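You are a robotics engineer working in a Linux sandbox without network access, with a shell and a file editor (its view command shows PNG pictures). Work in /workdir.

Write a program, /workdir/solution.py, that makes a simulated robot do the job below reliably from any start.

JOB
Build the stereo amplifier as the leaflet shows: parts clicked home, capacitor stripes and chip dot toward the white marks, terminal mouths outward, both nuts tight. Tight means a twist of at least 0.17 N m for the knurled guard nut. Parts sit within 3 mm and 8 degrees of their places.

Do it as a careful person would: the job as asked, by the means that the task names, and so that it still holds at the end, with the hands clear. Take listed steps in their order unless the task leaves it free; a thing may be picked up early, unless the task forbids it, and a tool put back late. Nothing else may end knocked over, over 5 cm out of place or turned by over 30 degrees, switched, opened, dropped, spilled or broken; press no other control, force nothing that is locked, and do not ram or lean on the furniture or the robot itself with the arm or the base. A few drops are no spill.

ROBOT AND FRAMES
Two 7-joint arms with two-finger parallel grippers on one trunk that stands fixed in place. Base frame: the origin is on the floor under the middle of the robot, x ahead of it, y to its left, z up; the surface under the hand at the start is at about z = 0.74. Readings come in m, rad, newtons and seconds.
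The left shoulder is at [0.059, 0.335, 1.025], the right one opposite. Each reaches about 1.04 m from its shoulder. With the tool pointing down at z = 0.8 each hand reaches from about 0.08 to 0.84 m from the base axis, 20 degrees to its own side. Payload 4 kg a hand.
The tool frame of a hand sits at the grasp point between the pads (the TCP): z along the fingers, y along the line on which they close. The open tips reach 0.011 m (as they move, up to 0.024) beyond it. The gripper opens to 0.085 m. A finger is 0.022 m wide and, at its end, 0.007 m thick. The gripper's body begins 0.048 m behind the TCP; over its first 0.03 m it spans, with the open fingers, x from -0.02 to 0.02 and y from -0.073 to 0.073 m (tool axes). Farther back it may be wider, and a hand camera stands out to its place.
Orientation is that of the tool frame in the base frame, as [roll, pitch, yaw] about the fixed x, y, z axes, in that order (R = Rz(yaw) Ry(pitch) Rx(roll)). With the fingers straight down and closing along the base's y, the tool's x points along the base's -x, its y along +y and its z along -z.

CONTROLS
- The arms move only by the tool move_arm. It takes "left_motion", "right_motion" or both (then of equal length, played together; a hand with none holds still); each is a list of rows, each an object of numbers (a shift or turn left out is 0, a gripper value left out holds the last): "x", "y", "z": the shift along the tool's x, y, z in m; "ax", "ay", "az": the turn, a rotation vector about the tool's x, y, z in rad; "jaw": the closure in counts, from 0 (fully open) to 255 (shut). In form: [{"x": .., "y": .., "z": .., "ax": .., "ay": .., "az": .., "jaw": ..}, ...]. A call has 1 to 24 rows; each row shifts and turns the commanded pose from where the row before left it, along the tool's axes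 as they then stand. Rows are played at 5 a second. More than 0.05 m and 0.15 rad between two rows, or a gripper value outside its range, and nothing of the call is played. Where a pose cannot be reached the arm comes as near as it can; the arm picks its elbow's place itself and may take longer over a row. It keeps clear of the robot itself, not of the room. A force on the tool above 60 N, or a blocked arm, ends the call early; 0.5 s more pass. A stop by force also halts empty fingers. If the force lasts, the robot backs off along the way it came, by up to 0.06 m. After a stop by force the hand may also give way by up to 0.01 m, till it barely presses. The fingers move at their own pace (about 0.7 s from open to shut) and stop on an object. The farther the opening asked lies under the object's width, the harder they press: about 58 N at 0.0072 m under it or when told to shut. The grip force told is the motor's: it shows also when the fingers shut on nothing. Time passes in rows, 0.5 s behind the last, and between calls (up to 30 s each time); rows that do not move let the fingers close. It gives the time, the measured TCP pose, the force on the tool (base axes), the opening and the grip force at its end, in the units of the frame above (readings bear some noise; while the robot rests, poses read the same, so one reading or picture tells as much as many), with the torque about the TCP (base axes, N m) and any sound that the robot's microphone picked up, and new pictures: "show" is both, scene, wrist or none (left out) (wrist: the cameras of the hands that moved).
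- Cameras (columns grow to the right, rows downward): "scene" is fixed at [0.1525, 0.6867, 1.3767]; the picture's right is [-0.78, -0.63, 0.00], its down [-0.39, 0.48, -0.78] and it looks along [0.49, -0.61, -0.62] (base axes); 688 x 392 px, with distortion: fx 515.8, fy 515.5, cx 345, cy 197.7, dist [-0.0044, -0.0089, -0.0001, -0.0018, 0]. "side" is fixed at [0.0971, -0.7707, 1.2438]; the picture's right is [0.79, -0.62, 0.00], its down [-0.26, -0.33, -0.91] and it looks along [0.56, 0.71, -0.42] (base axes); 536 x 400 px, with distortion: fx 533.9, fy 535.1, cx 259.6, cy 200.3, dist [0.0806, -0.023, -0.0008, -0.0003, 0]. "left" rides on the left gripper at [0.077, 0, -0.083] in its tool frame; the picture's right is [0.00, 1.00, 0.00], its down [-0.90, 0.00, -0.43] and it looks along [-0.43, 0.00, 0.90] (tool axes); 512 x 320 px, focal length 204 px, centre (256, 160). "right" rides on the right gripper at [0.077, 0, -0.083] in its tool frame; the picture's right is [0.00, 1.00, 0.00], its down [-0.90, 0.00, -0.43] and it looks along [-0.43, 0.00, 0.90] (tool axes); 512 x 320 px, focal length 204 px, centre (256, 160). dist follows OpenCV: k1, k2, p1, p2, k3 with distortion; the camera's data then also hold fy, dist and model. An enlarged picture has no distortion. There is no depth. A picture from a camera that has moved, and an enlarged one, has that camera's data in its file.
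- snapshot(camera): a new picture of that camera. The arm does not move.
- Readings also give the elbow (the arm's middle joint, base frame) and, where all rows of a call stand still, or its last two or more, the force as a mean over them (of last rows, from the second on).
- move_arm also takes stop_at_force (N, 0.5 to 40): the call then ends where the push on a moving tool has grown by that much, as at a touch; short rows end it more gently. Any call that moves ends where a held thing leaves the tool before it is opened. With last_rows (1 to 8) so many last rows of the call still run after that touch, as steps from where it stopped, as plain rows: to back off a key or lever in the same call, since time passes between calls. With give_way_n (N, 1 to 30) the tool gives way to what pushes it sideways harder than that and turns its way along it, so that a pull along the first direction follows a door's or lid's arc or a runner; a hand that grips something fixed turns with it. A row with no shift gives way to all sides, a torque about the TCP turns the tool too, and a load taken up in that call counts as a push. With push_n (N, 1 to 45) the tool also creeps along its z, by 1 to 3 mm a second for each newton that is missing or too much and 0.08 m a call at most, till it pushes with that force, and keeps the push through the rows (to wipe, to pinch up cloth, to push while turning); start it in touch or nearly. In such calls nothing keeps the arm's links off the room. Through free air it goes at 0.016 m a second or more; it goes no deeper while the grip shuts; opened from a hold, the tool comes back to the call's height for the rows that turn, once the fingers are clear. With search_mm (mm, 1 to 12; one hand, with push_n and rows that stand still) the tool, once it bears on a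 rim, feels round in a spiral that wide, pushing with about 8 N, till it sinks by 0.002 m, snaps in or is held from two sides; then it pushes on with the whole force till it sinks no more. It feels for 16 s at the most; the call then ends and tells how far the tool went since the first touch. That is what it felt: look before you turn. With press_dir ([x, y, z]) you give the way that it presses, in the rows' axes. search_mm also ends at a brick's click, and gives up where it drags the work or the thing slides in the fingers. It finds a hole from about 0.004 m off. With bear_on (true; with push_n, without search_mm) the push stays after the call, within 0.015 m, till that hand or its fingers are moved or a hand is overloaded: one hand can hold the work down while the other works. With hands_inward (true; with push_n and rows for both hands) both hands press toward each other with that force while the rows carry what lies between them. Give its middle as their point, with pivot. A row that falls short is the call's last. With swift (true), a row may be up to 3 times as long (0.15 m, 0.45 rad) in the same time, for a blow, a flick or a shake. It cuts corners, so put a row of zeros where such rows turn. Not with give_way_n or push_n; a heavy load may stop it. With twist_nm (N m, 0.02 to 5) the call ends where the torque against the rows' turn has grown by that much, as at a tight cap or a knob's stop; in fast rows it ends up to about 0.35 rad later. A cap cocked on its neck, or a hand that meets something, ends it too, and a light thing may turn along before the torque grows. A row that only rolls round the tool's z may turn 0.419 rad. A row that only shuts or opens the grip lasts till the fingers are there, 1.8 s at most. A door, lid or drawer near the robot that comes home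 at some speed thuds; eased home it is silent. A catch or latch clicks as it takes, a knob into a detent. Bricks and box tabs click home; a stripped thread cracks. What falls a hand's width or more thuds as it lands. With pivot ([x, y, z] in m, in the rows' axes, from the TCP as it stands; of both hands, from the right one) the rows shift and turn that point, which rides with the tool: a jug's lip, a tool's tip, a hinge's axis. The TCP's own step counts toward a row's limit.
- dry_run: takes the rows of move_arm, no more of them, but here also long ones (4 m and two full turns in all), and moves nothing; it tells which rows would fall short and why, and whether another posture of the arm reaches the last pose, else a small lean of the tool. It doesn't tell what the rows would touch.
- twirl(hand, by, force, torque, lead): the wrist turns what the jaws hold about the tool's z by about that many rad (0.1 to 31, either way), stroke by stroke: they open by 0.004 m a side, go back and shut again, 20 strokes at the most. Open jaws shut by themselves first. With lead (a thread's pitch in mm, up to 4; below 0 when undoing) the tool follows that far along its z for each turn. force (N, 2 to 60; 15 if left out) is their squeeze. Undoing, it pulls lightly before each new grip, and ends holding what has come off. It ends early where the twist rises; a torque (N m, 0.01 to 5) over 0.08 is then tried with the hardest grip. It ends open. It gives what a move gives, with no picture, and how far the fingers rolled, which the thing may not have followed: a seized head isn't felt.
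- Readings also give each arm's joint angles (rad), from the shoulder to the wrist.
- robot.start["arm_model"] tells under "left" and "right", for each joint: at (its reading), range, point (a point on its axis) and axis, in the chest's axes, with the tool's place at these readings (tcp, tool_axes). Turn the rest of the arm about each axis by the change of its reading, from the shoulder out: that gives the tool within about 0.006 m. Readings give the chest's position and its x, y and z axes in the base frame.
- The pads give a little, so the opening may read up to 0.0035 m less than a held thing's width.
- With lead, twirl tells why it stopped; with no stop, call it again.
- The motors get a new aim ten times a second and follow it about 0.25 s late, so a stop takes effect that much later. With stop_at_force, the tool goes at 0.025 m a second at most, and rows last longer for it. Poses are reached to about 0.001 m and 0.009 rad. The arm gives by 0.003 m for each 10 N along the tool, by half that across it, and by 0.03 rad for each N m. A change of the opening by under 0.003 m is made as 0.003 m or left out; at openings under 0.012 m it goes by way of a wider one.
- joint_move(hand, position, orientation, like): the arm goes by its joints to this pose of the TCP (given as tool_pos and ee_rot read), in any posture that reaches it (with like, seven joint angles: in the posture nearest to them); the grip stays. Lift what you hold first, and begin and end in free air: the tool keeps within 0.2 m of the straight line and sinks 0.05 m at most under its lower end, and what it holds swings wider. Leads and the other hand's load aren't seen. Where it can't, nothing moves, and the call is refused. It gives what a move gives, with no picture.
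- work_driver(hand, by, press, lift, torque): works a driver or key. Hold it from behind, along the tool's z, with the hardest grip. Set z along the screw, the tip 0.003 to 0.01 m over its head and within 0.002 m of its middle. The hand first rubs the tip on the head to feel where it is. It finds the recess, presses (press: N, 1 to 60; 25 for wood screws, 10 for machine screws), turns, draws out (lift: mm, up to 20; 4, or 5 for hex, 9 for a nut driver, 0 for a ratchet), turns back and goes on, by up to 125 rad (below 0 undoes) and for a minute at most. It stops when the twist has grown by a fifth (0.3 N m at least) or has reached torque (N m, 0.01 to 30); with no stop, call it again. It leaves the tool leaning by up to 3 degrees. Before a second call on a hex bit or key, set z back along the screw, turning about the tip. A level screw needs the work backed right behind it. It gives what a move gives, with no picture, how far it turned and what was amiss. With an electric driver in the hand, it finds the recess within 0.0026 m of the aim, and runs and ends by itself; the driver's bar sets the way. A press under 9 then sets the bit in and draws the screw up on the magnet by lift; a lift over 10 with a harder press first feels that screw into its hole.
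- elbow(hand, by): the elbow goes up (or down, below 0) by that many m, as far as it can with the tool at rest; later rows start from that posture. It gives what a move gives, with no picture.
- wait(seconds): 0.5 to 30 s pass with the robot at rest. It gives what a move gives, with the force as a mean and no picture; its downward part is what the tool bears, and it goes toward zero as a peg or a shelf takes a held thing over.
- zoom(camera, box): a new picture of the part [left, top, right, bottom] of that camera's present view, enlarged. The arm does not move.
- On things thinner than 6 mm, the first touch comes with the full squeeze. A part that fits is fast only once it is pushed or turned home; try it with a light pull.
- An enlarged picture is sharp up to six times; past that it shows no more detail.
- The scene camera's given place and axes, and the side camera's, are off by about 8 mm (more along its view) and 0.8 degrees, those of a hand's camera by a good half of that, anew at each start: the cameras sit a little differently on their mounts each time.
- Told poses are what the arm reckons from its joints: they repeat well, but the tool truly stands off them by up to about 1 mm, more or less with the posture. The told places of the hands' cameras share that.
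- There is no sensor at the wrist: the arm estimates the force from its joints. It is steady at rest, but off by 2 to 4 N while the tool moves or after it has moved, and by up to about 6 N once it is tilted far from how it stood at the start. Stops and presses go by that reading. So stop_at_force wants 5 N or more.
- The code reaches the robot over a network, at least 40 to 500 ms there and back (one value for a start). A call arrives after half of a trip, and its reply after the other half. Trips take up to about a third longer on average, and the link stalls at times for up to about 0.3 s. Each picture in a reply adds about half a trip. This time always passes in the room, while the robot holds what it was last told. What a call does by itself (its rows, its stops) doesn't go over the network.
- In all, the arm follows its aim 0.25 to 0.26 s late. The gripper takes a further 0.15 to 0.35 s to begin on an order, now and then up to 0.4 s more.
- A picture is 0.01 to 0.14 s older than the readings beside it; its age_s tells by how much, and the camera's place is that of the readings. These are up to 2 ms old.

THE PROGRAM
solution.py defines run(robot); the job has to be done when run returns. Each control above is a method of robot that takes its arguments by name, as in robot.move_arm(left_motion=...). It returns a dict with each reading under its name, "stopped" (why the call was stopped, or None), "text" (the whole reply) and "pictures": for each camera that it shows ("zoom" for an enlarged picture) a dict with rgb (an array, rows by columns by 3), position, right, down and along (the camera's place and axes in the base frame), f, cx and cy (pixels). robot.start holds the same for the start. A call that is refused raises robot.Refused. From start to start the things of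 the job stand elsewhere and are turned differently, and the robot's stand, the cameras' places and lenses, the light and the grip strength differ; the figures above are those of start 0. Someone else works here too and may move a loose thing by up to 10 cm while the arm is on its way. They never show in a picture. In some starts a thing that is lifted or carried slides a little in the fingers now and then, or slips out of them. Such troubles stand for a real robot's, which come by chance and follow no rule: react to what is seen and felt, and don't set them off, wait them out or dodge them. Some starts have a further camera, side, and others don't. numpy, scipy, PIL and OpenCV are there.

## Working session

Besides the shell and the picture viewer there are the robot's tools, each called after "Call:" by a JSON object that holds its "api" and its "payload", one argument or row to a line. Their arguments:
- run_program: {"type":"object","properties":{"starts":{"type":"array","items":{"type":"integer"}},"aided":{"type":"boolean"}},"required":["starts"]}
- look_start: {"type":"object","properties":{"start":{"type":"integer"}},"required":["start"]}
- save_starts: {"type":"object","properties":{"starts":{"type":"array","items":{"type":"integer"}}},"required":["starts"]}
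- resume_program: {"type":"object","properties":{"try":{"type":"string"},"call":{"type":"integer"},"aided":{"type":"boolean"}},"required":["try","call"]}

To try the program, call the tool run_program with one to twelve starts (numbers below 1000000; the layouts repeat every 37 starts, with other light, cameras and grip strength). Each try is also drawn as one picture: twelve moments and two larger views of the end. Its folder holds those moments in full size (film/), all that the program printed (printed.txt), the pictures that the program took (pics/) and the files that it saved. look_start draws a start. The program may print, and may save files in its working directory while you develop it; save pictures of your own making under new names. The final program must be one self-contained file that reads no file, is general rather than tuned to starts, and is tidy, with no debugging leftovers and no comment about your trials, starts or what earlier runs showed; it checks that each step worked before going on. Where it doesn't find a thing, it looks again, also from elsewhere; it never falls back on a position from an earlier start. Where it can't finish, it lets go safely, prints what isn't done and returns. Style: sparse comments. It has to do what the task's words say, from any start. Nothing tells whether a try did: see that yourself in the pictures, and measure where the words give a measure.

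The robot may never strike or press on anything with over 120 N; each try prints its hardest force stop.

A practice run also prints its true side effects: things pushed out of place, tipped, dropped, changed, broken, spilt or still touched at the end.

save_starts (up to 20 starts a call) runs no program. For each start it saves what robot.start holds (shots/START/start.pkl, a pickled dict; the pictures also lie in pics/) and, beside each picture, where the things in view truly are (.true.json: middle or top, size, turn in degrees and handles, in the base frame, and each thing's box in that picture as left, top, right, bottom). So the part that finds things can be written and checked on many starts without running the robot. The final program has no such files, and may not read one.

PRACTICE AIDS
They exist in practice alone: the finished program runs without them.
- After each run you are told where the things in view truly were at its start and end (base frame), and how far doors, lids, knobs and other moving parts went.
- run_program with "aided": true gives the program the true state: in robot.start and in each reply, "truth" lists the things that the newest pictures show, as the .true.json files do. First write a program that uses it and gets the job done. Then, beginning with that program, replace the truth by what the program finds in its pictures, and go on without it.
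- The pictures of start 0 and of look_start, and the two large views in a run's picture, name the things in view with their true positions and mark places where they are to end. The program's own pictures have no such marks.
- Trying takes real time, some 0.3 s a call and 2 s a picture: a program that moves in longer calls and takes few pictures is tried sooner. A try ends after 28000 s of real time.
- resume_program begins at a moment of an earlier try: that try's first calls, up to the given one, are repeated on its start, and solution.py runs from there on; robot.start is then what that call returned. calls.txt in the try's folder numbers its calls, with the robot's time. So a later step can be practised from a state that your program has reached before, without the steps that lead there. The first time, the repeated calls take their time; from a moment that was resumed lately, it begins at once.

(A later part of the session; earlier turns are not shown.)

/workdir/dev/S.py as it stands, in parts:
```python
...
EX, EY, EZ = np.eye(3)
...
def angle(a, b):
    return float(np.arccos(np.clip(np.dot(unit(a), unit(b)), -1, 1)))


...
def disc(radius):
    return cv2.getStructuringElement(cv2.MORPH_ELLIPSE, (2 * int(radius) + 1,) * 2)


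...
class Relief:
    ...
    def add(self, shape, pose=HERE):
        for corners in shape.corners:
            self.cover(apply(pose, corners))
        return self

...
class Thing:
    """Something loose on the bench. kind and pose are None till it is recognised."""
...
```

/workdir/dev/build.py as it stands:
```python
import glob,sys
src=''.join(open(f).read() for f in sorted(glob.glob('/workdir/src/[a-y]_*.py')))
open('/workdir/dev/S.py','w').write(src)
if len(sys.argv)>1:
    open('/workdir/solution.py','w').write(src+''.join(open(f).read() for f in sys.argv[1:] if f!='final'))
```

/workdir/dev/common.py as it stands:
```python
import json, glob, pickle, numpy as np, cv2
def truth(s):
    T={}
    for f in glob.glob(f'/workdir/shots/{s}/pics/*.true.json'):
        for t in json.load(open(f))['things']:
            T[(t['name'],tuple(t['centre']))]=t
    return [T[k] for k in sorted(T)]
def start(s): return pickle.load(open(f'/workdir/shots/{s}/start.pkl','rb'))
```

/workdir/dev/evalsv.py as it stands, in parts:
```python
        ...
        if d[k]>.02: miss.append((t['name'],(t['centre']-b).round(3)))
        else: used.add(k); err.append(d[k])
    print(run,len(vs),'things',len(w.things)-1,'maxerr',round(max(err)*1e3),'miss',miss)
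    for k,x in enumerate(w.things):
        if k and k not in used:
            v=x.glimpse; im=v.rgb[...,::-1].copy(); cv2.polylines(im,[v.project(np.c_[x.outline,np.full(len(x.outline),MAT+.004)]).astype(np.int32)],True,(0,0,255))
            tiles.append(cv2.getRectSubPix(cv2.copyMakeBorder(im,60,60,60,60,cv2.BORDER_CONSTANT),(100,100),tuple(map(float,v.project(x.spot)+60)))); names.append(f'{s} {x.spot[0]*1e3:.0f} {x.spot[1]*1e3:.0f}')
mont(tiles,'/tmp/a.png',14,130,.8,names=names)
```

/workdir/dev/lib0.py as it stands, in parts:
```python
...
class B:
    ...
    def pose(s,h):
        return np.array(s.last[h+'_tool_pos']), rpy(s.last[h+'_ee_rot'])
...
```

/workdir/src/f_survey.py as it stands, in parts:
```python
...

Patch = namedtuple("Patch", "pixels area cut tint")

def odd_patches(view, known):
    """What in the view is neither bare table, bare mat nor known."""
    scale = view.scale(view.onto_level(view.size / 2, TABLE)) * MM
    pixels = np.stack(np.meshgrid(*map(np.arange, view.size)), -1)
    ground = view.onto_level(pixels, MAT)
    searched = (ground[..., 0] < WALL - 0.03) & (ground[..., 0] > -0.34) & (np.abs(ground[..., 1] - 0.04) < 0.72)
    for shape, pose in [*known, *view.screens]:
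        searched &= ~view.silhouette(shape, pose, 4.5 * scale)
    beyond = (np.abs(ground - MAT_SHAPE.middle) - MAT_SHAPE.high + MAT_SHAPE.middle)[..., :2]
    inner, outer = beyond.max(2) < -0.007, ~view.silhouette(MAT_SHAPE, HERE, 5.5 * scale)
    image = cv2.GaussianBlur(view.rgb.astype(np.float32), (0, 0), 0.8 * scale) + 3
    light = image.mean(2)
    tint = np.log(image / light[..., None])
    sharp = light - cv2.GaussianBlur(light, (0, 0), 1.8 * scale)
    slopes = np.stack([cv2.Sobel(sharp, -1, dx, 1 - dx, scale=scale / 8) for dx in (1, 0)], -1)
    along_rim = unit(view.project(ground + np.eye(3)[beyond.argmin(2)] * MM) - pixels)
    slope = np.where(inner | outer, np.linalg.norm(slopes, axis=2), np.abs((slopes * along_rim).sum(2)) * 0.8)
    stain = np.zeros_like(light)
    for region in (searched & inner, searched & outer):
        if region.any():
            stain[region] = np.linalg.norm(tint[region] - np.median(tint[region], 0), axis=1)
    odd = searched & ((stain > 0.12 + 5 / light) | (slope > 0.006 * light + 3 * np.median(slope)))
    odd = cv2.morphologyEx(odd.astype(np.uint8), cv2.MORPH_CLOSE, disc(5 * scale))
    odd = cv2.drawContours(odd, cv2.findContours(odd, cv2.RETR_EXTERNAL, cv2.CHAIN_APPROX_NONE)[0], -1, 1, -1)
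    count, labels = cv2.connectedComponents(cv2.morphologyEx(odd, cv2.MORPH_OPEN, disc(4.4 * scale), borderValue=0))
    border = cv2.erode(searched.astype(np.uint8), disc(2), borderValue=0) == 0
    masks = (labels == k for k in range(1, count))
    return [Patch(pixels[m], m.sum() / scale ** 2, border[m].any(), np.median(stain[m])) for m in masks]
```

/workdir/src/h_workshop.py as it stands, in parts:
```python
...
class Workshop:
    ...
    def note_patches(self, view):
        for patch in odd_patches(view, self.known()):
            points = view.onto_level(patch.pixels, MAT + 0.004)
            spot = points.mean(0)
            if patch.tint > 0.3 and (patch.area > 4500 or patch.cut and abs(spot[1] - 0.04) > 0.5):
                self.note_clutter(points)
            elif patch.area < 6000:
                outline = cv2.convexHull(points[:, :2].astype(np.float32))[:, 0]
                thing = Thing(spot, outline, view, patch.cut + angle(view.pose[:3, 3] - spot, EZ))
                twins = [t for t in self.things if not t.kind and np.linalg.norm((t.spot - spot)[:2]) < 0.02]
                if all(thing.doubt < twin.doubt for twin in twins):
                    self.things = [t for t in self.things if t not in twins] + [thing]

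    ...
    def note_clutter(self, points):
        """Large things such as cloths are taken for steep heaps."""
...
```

View /tmp/a.png

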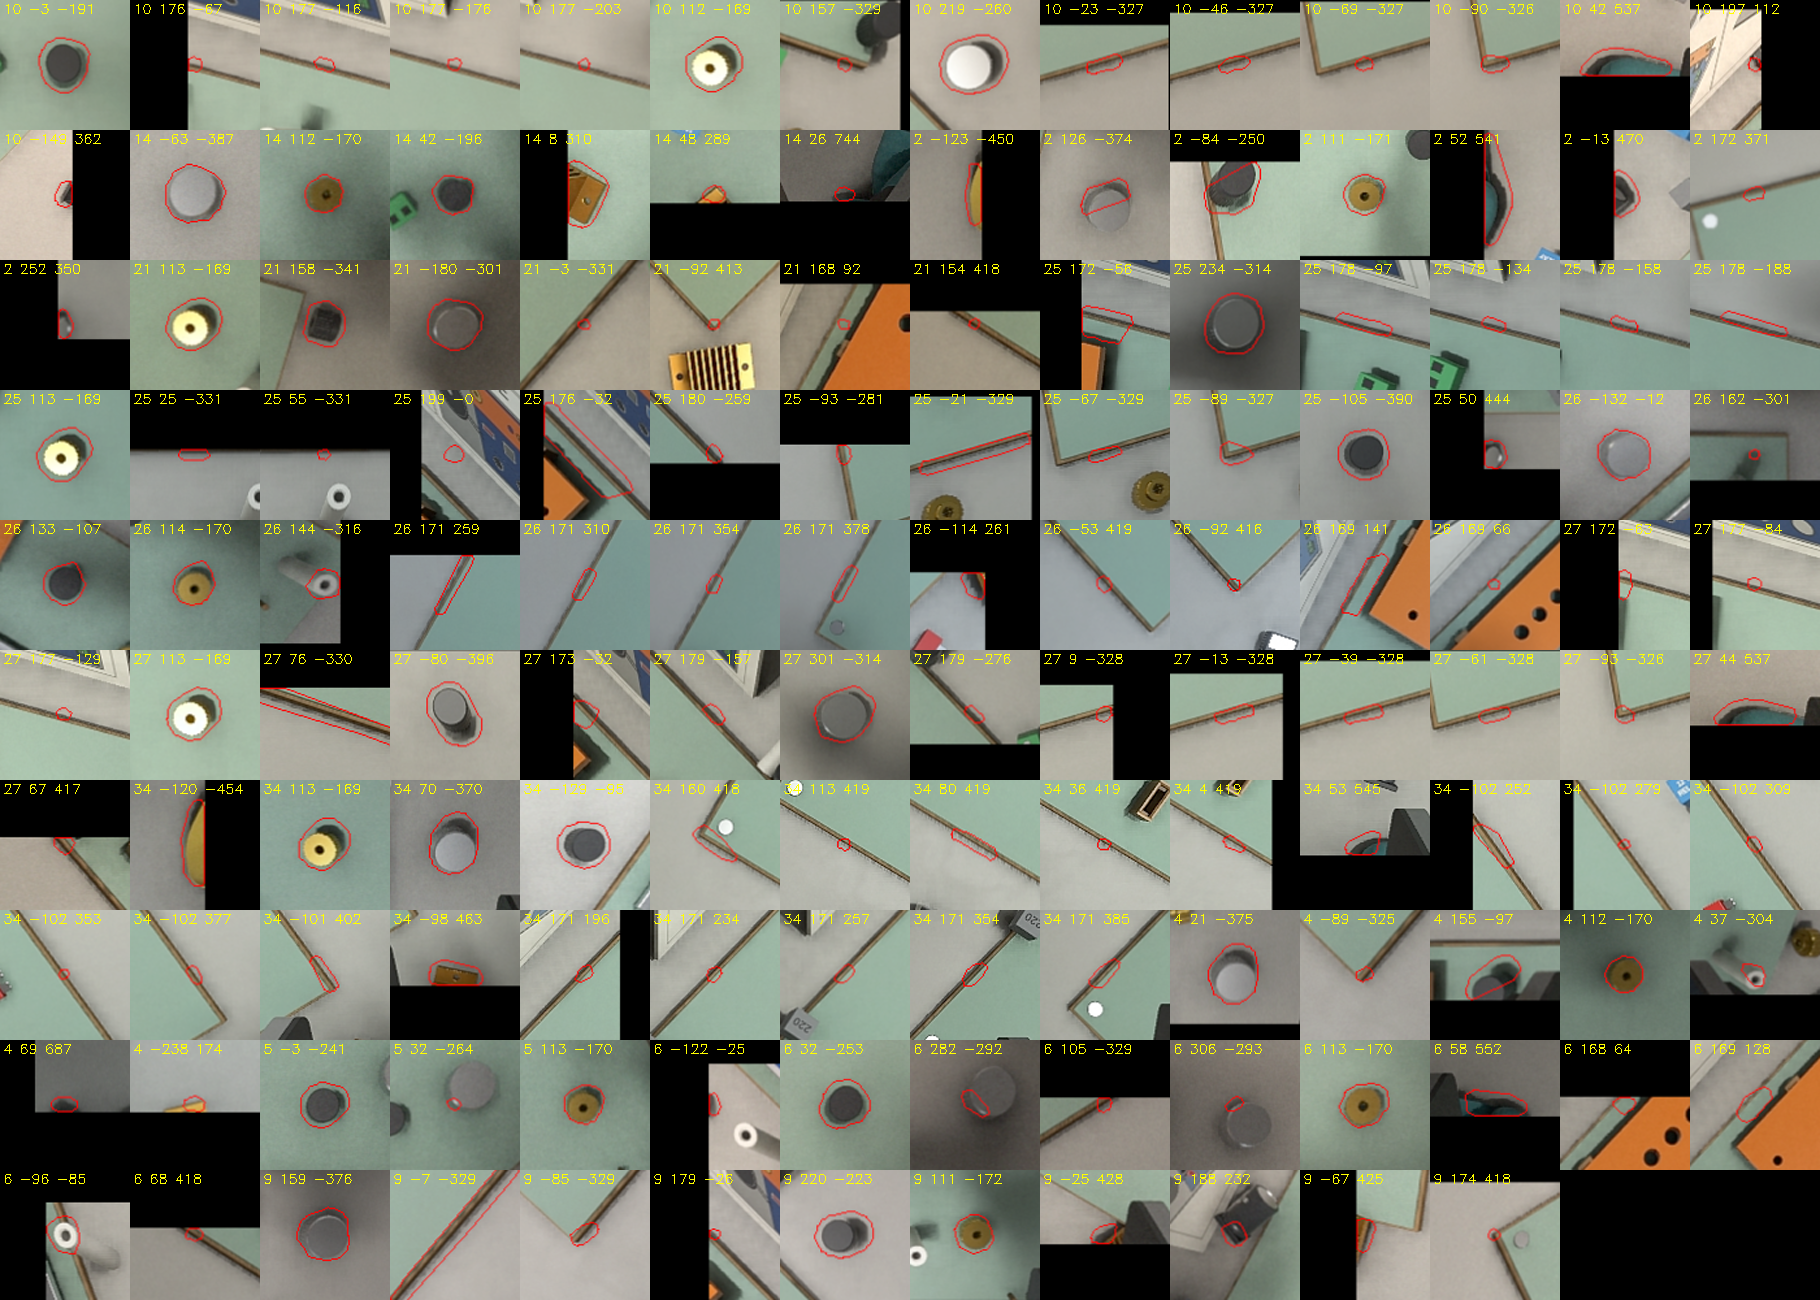

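```bash
cd /workdir; python3 - <<'E'
s=open('/workdir/src/f_survey.py').read()
s=s.replace('''    slope = np.where(inner | outer, np.linalg.norm(slopes, axis=2), np.abs((slopes * along_rim).sum(2)) * 0.8)
''','''    slope = np.linalg.norm(slopes, axis=2)
    slope = np.where(inner | outer, slope, np.abs((slopes * along_rim).sum(2)) - 0.25 * cv2.dilate(slope, disc(3)))
''')
a=s.index("    odd = cv2.drawContours(odd,")
s=s[:a]+'''    border = cv2.erode(searched.astype(np.uint8), disc(2), borderValue=0) == 0
    patches = []
    for outline in cv2.findContours(odd, cv2.RETR_EXTERNAL, cv2.CHAIN_APPROX_NONE)[0]:
        width, length = np.sort(cv2.minAreaRect(outline)[1]) / scale
        if width > 9:
            mask = cv2.drawContours(0 * odd, [cv2.convexHull(outline) if length < 80 else outline], 0, 1, -1) > 0
            patches.append(Patch(pixels[mask], width, length, border[mask].any(), np.median(stain[mask])))
    return patches
'''
s=s.replace('"pixels area cut tint"','"pixels width length cut tint"')
open('/workdir/src/f_survey.py','w').write(s)
s=open('/workdir/src/h_workshop.py').read()
s=s.replace('''            if patch.tint > 0.3 and (patch.area > 4500 or patch.cut and abs(spot[1] - 0.04) > 0.5):
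                self.note_clutter(points)
            elif patch.area < 6000:
''','''            if patch.width > 65 and patch.tint > 0.3 or patch.cut and abs(spot[1] - 0.04) > 0.485 and patch.length > 60:
                self.note_clutter(points)
            elif patch.length < 120:
''')
s=s.replace("thing = Thing(spot, outline, view, patch.cut + angle(view.pose[:3, 3] - spot, EZ))","thing = Thing(spot, outline, view, patch.cut + 2 * (patch.width < 19) + angle(view.pose[:3, 3] - spot, EZ))")
open('/workdir/src/h_workshop.py','w').write(s)
s=open('/workdir/dev/evalsv.py').read()
s=s.replace("names.append(f'{s} {x.spot[0]*1e3:.0f} {x.spot[1]*1e3:.0f}')","names.append(f'{s} {x.spot[1]*1e3:.0f} {x.doubt:.1f}')").replace("else: used.add(k); err.append(d[k])","else:\n            used.add(k); err.append(d[k])\n            if w.things[k].doubt>2: miss.append((t['name'],'weak'))")
open('/workdir/dev/evalsv.py','w').write(s)
E
cd dev; python3 build.py; python3 evalsv.py ../runs/011_*
```

```text
011_start10 16 things 21 maxerr 9 miss [('blade fuse', 'weak')]
011_start14 15 things 19 maxerr 7 miss [('spacer sleeve', 'weak')]
011_start2 16 things 21 maxerr 9 miss []
011_start21 16 things 18 maxerr 10 miss [('output choke', 'weak'), ('output choke', 'weak')]
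011_start25 16 things 20 maxerr 9 miss []
011_start26 14 things 18 maxerr 6 miss []
011_start27 15 things 19 maxerr 14 miss []
011_start34 17 things 24 maxerr 5 miss [('spacer sleeve', 'weak')]
011_start4 16 things 19 maxerr 6 miss []
011_start5 15 things 18 maxerr 6 miss []
011_start6 16 things 20 maxerr 7 miss []
011_start9 15 things 21 maxerr 15 miss []
```

```bash
cd /workdir; wc -l src/*.py dev/*.py
```

```text
   172 src/a_geometry.py
   174 src/b_shapes.py
   154 src/c_fit.py
    75 src/d_bench.py
   210 src/e_arm.py
    96 src/f_survey.py
   177 src/h_workshop.py
  1058 dev/S.py
    52 dev/ba0.py
     5 dev/build.py
     8 dev/common.py
    53 dev/dv.py
    28 dev/evalsv.py
    42 dev/fitboard.py
    25 dev/fithand.py
    45 dev/lib0.py
   112 dev/mock.py
    15 dev/mont.py
    21 dev/q.py
    14 dev/t_data.py
    12 dev/t_log.py
    87 dev/t_survey.py
  2635 total
```

```bash
cd /workdir; cat src/a_geometry.py src/b_shapes.py
```

```text
"""Builds the stereo amplifier of the leaflet with two arms and their hand cameras."""
import functools
import itertools
from collections import namedtuple

import cv2
import numpy as np
from scipy.optimize import least_squares
from scipy.spatial.transform import Rotation

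MM = 1e-3
DEG = np.pi / 180
EX, EY, EZ = np.eye(3)
HANDS = ("left", "right")


# ---------------------------------------------------------------- geometry

def unit(v):
    return v / np.maximum(np.linalg.norm(v, axis=-1, keepdims=True), 1e-12)


def turn(vector):
    return cv2.Rodrigues(np.asarray(vector, float))[0]


def turn_vector(R):
    return Rotation.from_matrix(R).as_rotvec()


def turn_onto(a, b):
    """The shortest turn that takes direction a to direction b."""
    axis = np.cross(a, b)
    if np.linalg.norm(axis) < 1e-9:
        axis = np.cross(a, EX if abs(a[0]) < 0.9 else EY)
    return turn(unit(axis) * angle(a, b))


def angle(a, b):
    return float(np.arccos(np.clip(np.dot(unit(a), unit(b)), -1, 1)))


def frame(R=np.eye(3), p=(0, 0, 0)):
    T = np.zeros(np.broadcast_shapes(np.shape(R)[:-2], np.shape(p)[:-1]) + (4, 4))
    T[..., :3, :3], T[..., :3, 3], T[..., 3, 3] = R, p, 1
    return T


def inverse(T):
    return frame(T[:3, :3].T, -T[:3, :3].T @ T[:3, 3])


def apply(T, points):
    """The points under a pose, or under each of a stack of poses."""
    return np.asarray(points) @ np.swapaxes(T[..., :3, :3], -1, -2) + (T[:3, 3] if T.ndim == 2 else T[:, None, :3, 3])


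def shifted(T, shift):
    return frame(T[..., :3, :3], T[..., :3, 3] + shift)


def nudged(T, step):
    """T after a shift step[:3] and a turn step[3:] in its own axes."""
    return T @ frame(turn(step[3:]), step[:3])


def gap(A, B):
    """The step that takes A to B, as nudged() wants it."""
    D = inverse(A) @ B
    return np.r_[D[:3, 3], turn_vector(D[:3, :3])]


def spin(yaw):
    return turn(EZ * yaw)


def heading(azimuth, zenith=np.pi / 2):
    return np.array([np.cos(azimuth) * np.sin(zenith), np.sin(azimuth) * np.sin(zenith), np.cos(zenith)])


HERE = np.eye(4)
DOWN = np.diag([-1.0, 1.0, -1.0])


def oblong(width, depth, x=0.0, y=0.0):
    return np.array([[1, -1], [1, 1], [-1, 1], [-1, -1]]) * [width / 2, depth / 2] + [x, y]


def circle(radius, x=0.0, y=0.0, corners=24):
    a = (np.arange(corners) + 0.5) * 2 * np.pi / corners
    return np.c_[np.cos(a), np.sin(a)] * radius * 2 / (1 + np.cos(np.pi / corners)) + [x, y]


def inside(outline, points):
    """Which of the plane points lie in a convex outline."""
    side = np.roll(outline, -1, 0) - outline
    d = points[:, None] - outline
    cross = side[:, 0] * d[..., 1] - side[:, 1] * d[..., 0]
    return (cross >= 0).all(1) | (cross <= 0).all(1)


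class Shape:
    """Convex solids with flat marks on them; built in mm, kept in m."""

    def __init__(self):
        self.solids, self.faces, self.marks, self.lines, self.corners = [], [], [], [], []

    def prism(self, outline, z0, z1, paint, top=None, taper=None, traced="bst"):
        """traced names the edges to look for in pictures: bottom, sides, top."""
        n = len(outline)
        low = np.c_[outline, np.full(n, z0)] * MM
        high = np.c_[outline if taper is None else taper, np.full(n, z1)] * MM
        normals = unit(np.cross(np.roll(low, -1, 0) - low, high - low))
        for i in range(n):
            j = (i + 1) % n
            self.faces.append((np.array([low[i], low[j], high[j], high[i]]), normals[i], paint))
            if "b" in traced:
                self.lines.append((low[i], low[j], normals[i], -EZ, False))
            if "t" in traced:
                self.lines.append((high[i], high[j], normals[i], EZ, False))
            if "s" in traced:
                self.lines.append((low[j], high[j], normals[i], normals[j], n > 8))
        self.faces += [(low, -EZ, paint), (high, EZ, top or paint)]
        keep = slice(None, None, 2 if n > 12 else 1)
        offsets = np.r_[(normals * low).sum(1)[keep], -z0 * MM, z1 * MM]
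        self.solids.append((np.vstack([normals[keep], -EZ, EZ]), offsets - (n > 12) * 0.04 * np.ptp(low[:, 0])))
        self.corners.append(np.vstack([low, high]))
        return self

    def mark(self, outline, axis, level, paint, facing=1, traced=True):
        """A patch in the plane where coordinate `axis` equals level."""
        points = np.insert(np.asarray(outline, float), axis, level, axis=1) * MM
        normal = np.eye(3)[axis] * facing
        self.marks.append((np.delete(points, axis, 1), axis, level * MM, normal, paint))
        if traced:
            self.lines += [(a, b, normal, normal, False) for a, b in zip(points, np.roll(points, -1, 0))]
        return self

    def finish(self, spacing=1.2):
        rows = []
        for a, b, n1, n2, smooth in self.lines:
            count = max(1, int(np.linalg.norm(b - a) / (spacing * MM)))
            rows += [np.r_[a + (b - a) * (k + 0.5) / count, unit(b - a), n1, n2, smooth] for k in range(count)]
        rows = np.array(rows).reshape(-1, 13)
        self.edge, self.tangent, self.side1, self.side2 = np.split(rows[:, :12], 4, axis=1)
        self.smooth = rows[:, 12] > 0
        self.hull = np.vstack(self.corners)
        self.low, self.high = self.hull.min(0), self.hull.max(0)
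        self.middle = (self.low + self.high) / 2
        self.radius = np.linalg.norm(self.hull - self.middle, axis=1).max()
        return self

    def hides(self, points, eye, margin=-0.1 * MM):
        """Which points the solids hide from the eye; both in the shape's frame."""
        hidden = np.zeros(len(points), bool)
        for normals, offsets in self.solids:
            start = points @ normals.T - offsets - margin
            rate = (eye - points) @ normals.T
            cut = -start / np.where(np.abs(rate) < 1e-12, 1e-12, rate)
            enter = np.where(rate < 0, cut, 0).max(1)
            leave = np.where(rate >= 0, cut, 1).min(1)
            hidden |= enter < leave
        return hidden

    def visible_edges(self, eye):
        """Indices of the edge points seen from the eye, and which of them are outline."""
        ray = unit(eye - self.edge)
        a, b = (ray * self.side1).sum(1), (ray * self.side2).sum(1)
        outline = (a > 0) != (b > 0)
        index = np.flatnonzero(outline | ((np.minimum(a, b) > 0.08) & ~self.smooth))
        index = index[~self.hides(self.edge[index], eye)]
        return index, outline[index]


# ---------------------------------------------------------------- the hand

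SHUT, WIDE = 0.0, 0.085
FINGER = 11 * MM
CAMERA = frame(np.array([[0, -0.9028, -0.43], [1, 0, 0], [0, -0.43, 0.9028]]), [0.077, 0, -0.083])


def tip_depth(opening):
    """How far the finger tips reach beyond the TCP."""
    return np.sqrt(0.05715 ** 2 - (opening / 2 - 0.006) ** 2) - 0.03285


def hand_boxes(opening):
    """Low and high corners of boxes round the hand's half on the +y side; the pad comes first."""
    t, h = tip_depth(opening) / MM, opening / 2 / MM
    boxes = np.array([
        (-11, h, t - 38, 11, h + 7.2, t), (-8, h + 7, t - 38, 8, h + 13, t - 7),
        (-19.5, h - 2, t - 52, 19.5, h + 19, t - 37), (-14, h + 10, t - 62, 14, h + 31, t - 42),
        (-20, -1, -95, 20, max(62, h + 31), t - 60), (-38, -1, -160, 38, 43, -88),
        (-45, -1, -330, 45, 45, -150), (70, -1, -114, 108, 17, -76), (38, -1, -125, 80, 8, -92),
        (-60, -1, -122, -38, 18, -80), (38, -1, -185, 88, 47, -142)]) * MM
    return boxes[:, :3], boxes[:, 3:]


@functools.lru_cache(None)
def hand_points(millimetres):
    """Points on the fingers, close together, and on the rest of the hand, at that opening."""
    clouds = []
    for k, (low, high) in enumerate(zip(*hand_boxes(millimetres * MM))):
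        spacing = (3 if k < 2 else 12 if high[2] > -0.14 else 18) * MM
        axes = [np.linspace(a, b, int((b - a) / spacing) + 2) for a, b in zip(low, high)]
        grid = np.stack(np.meshgrid(*axes), -1).reshape(-1, 3)
        grid = grid[((grid == low) | (grid == high)).any(1) & (grid[:, 1] > 0)]
        clouds.append(np.vstack([grid, grid * [1, -1, 1]]))
    return np.vstack(clouds[:2]), np.vstack(clouds[2:])


def hand_screen(opening):
    """What of the hand can get before its own camera."""
    shape = Shape()
    for low, high in list(zip(*hand_boxes(opening)))[:5]:
        (x, y, _), (width, depth, _) = (low + high) / 2 / MM, (high - low) / MM
        for side in (1, -1):
            shape.prism(oblong(width, depth, x, side * y), low[2] / MM, high[2] / MM, "black", traced="")
    return shape


def pad_shape(opening):
    """The pads' light front faces and far edges, on which a hand camera is calibrated."""
    shape, t, h = Shape(), tip_depth(opening) / MM, opening / 2 / MM
    for side in (1, -1):
        shape.mark(oblong(5.05, 34, side * (h + 4.0), t - 20.2), 0, 11, "grey")
        shape.lines.append((*np.array([[-11, side * h, t - 5], [-11, side * h, t - 36]]) * MM, EX, EX, False))
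    shape.corners.append(np.zeros((1, 3)))
    return shape.finish(1.0)


# ---------------------------------------------------------------- the kit, in mm from the middle of the board's face

BOARD_SIZE = 150, 216
TABLE, MAT = -28 * MM, -20 * MM
POSTS, POST_TOP = ((48, 97), (48, -97)), 59
PINS, PIN_TOP = ((48, 22), (48, -22)), 26
SHAFTS, SHAFT_TOP = ((-50, 75), (-50, 25), (-50, -31)), 17
SOCKETS = (
    (48, 61, 28.1, 28.1, 5.8), (48, -61, 28.1, 28.1, 5.8), (48, 0, 21.2, 25.1, 5.8),
    (0, 43, 22.1, 22.1, 5.8), (0, -41, 22.1, 22.1, 5.8), (0, 1, 20.7, 24.0, 5.8),
    (0, -89.4, 25.5, 19.7, 5.8), (-50, -89.4, 25.5, 19.7, 5.8), (0, 85, 10.5, 24.1, 10))


def board_shape():
    shape = Shape().prism(oblong(*BOARD_SIZE), -1.6, 0, "blue", traced="t")
    for x, y, width, depth, height in SOCKETS:
        shape.prism(oblong(width, depth, x, y), 0, height, "black")
    for x, y in ((31, 61), (31, -61), (34.5, 0)):
        shape.mark(oblong(4.6, 12.5, x, y), 2, 0.3, "white")
    for k in range(17):
        shape.mark(oblong(2.2, 3.4, -30.2, 85.1 - 8.52 * k), 2, 0.6, "white")
    for x, y in SHAFTS:
        shape.prism(oblong(12.7, 11.7, x, y), 0, 5.6, "silver", traced="t")
        shape.prism(circle(3, x, y, 12), 5.6, SHAFT_TOP, "silver", traced="s")
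    for spots, radius, top in ((POSTS, 2.2, POST_TOP), (PINS, 1.5, PIN_TOP)):
        for x, y in spots:
            shape.prism(circle(radius, x, y, 12), 0, top, "silver", traced="s")
    return shape.finish(1.5)


BOARD = board_shape()
BOARD_RIM = Shape().prism(oblong(*BOARD_SIZE), -1.6, 0, "blue", traced="t").finish(2.5)


def fixture_shape():
    """What else belongs on the mat: chassis, transformer, leads, rails and holders."""
    shape = Shape()
    for outline, top in (
            (oblong(160, 318, 0, 46), -9), (circle(37.5, 0, 163), 26), (circle(6, 0, 163, 8), 30), (oblong(26, 30, -16, 114), 12),
            (oblong(56, 11, 135, 106), -8), (oblong(56, 11, 135, -14), -8), (oblong(12, 27, 35, 381), -8),
            (circle(2.2, 114, -230, 8), -7), (circle(2.2, 114, -290, 8), -7), (circle(5, 163, 403, 8), -19.5)):
        shape.prism(outline, MAT / MM, top, "grey", traced="")
    return shape.finish()


def leaflet_shape():
    """A wedge from the leaflet's foot to the wall, traced on the sheet's rim."""
    shape = Shape().prism(oblong(180, 421, 90), 0, 258, "white", taper=oblong(30, 421, 165), traced="")
    rim, normal, _ = shape.faces[2]
    shape.lines += [(a, b, normal, normal, False) for a, b in zip(rim, np.roll(rim, -1, 0))]
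    return shape.finish(6)


FIXTURES, LEAFLET = fixture_shape(), leaflet_shape()
MAT_SHAPE = Shape().prism(oblong(270, 738, 40, 46), TABLE / MM, MAT / MM, "mat").finish(4)
WALL, SHELF = 0.375, 0.56


def capacitor_shape():
    shape = Shape().prism(oblong(23, 23), 0, 4, "black").prism(circle(10.2), 4, 8, "black", traced="")
    shape.prism(circle(11), 8, 34, "black", traced="st").mark(circle(9.3), 2, 34, "silver")
    return shape.prism(oblong(0.8, 6.5, -10.8), 8, 33, "pale", traced="s").finish()


def chip_shape():
    shape = Shape().prism(oblong(16, 20), 0, 12, "black")
    return shape.mark(oblong(9, 16.5, 2), 2, 12, "grey").mark(circle(2.1, -5, 0, 12), 2, 12, "white").finish()


def terminal_shape():
    shape = Shape().prism(oblong(20.4, 14.6), 0, 18, "green")
    for x in (-5, 5):
        shape.mark(oblong(6.3, 6.3, x, 7), 1, -7.3, "black", -1).mark(circle(2.8, x, 0, 12), 2, 18, "silver")
    return shape.finish()


def fuse_shape():
    shape = Shape().prism(oblong(5, 19), 7, 19, "red")
    for y in (-4.6, 4.6):
        shape.prism(oblong(0.8, 5.2, 0, y), 0, 7, "silver", traced="bs")
    return shape.finish()


def sink_shape():
    shape = Shape().prism(oblong(26, 54), 0, 4, "gold")
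    for k in range(8):
        shape.prism(oblong(30, 1.4, 0, (k - 3.5) * 4.6), 4, 22, "gold", traced="st")
    for y in (-22, 22):
        shape.mark(circle(2.1, 0, y, 12), 2, 4, "hole")
    return shape.finish(2)


def plate_shape():
    shape = Shape().prism(oblong(46, 218), 0, 5, "orange")
    for y, radius in ((-97, 2.8), (97, 2.8), (-32, 5), (-16, 5), (0, 5), (16, 5), (32, 5)):
        shape.mark(circle(radius, 0, y, 12), 2, 5, "hole")
    return shape.finish(2)


def lettered_box(width, depth, height, paint, letters):
    shape = Shape().prism(oblong(width, depth), 0, height, paint)
    return shape.mark(oblong(*letters), 2, height, "lettered " + paint, traced=False).finish()


def round_shape(radius, height, paint, bore, through):
    shape = Shape().prism(circle(radius), 0, height, paint).mark(circle(bore, corners=12), 2, 0, "hole", -1)
    return (shape.mark(circle(bore, corners=12), 2, height, "hole") if through else shape).finish()


SHAPES = {
    "relay": lettered_box(15.5, 19, 15.5, "blue", (9, 15)), "fuse": fuse_shape(), "chip": chip_shape(),
    "terminal": terminal_shape(), "choke": lettered_box(17, 17, 14, "grey", (6, 13)), "capacitor": capacitor_shape(),
    "heat sink": sink_shape(), "sleeve": round_shape(6.5, 42, "white", 2.8, True), "guard plate": plate_shape(),
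    "nut": round_shape(11, 13, "gold", 3, True), "volume knob": round_shape(14.5, 18, "silver", 3, False),
    "tone knob": round_shape(10.5, 17, "black", 3, False)}
```

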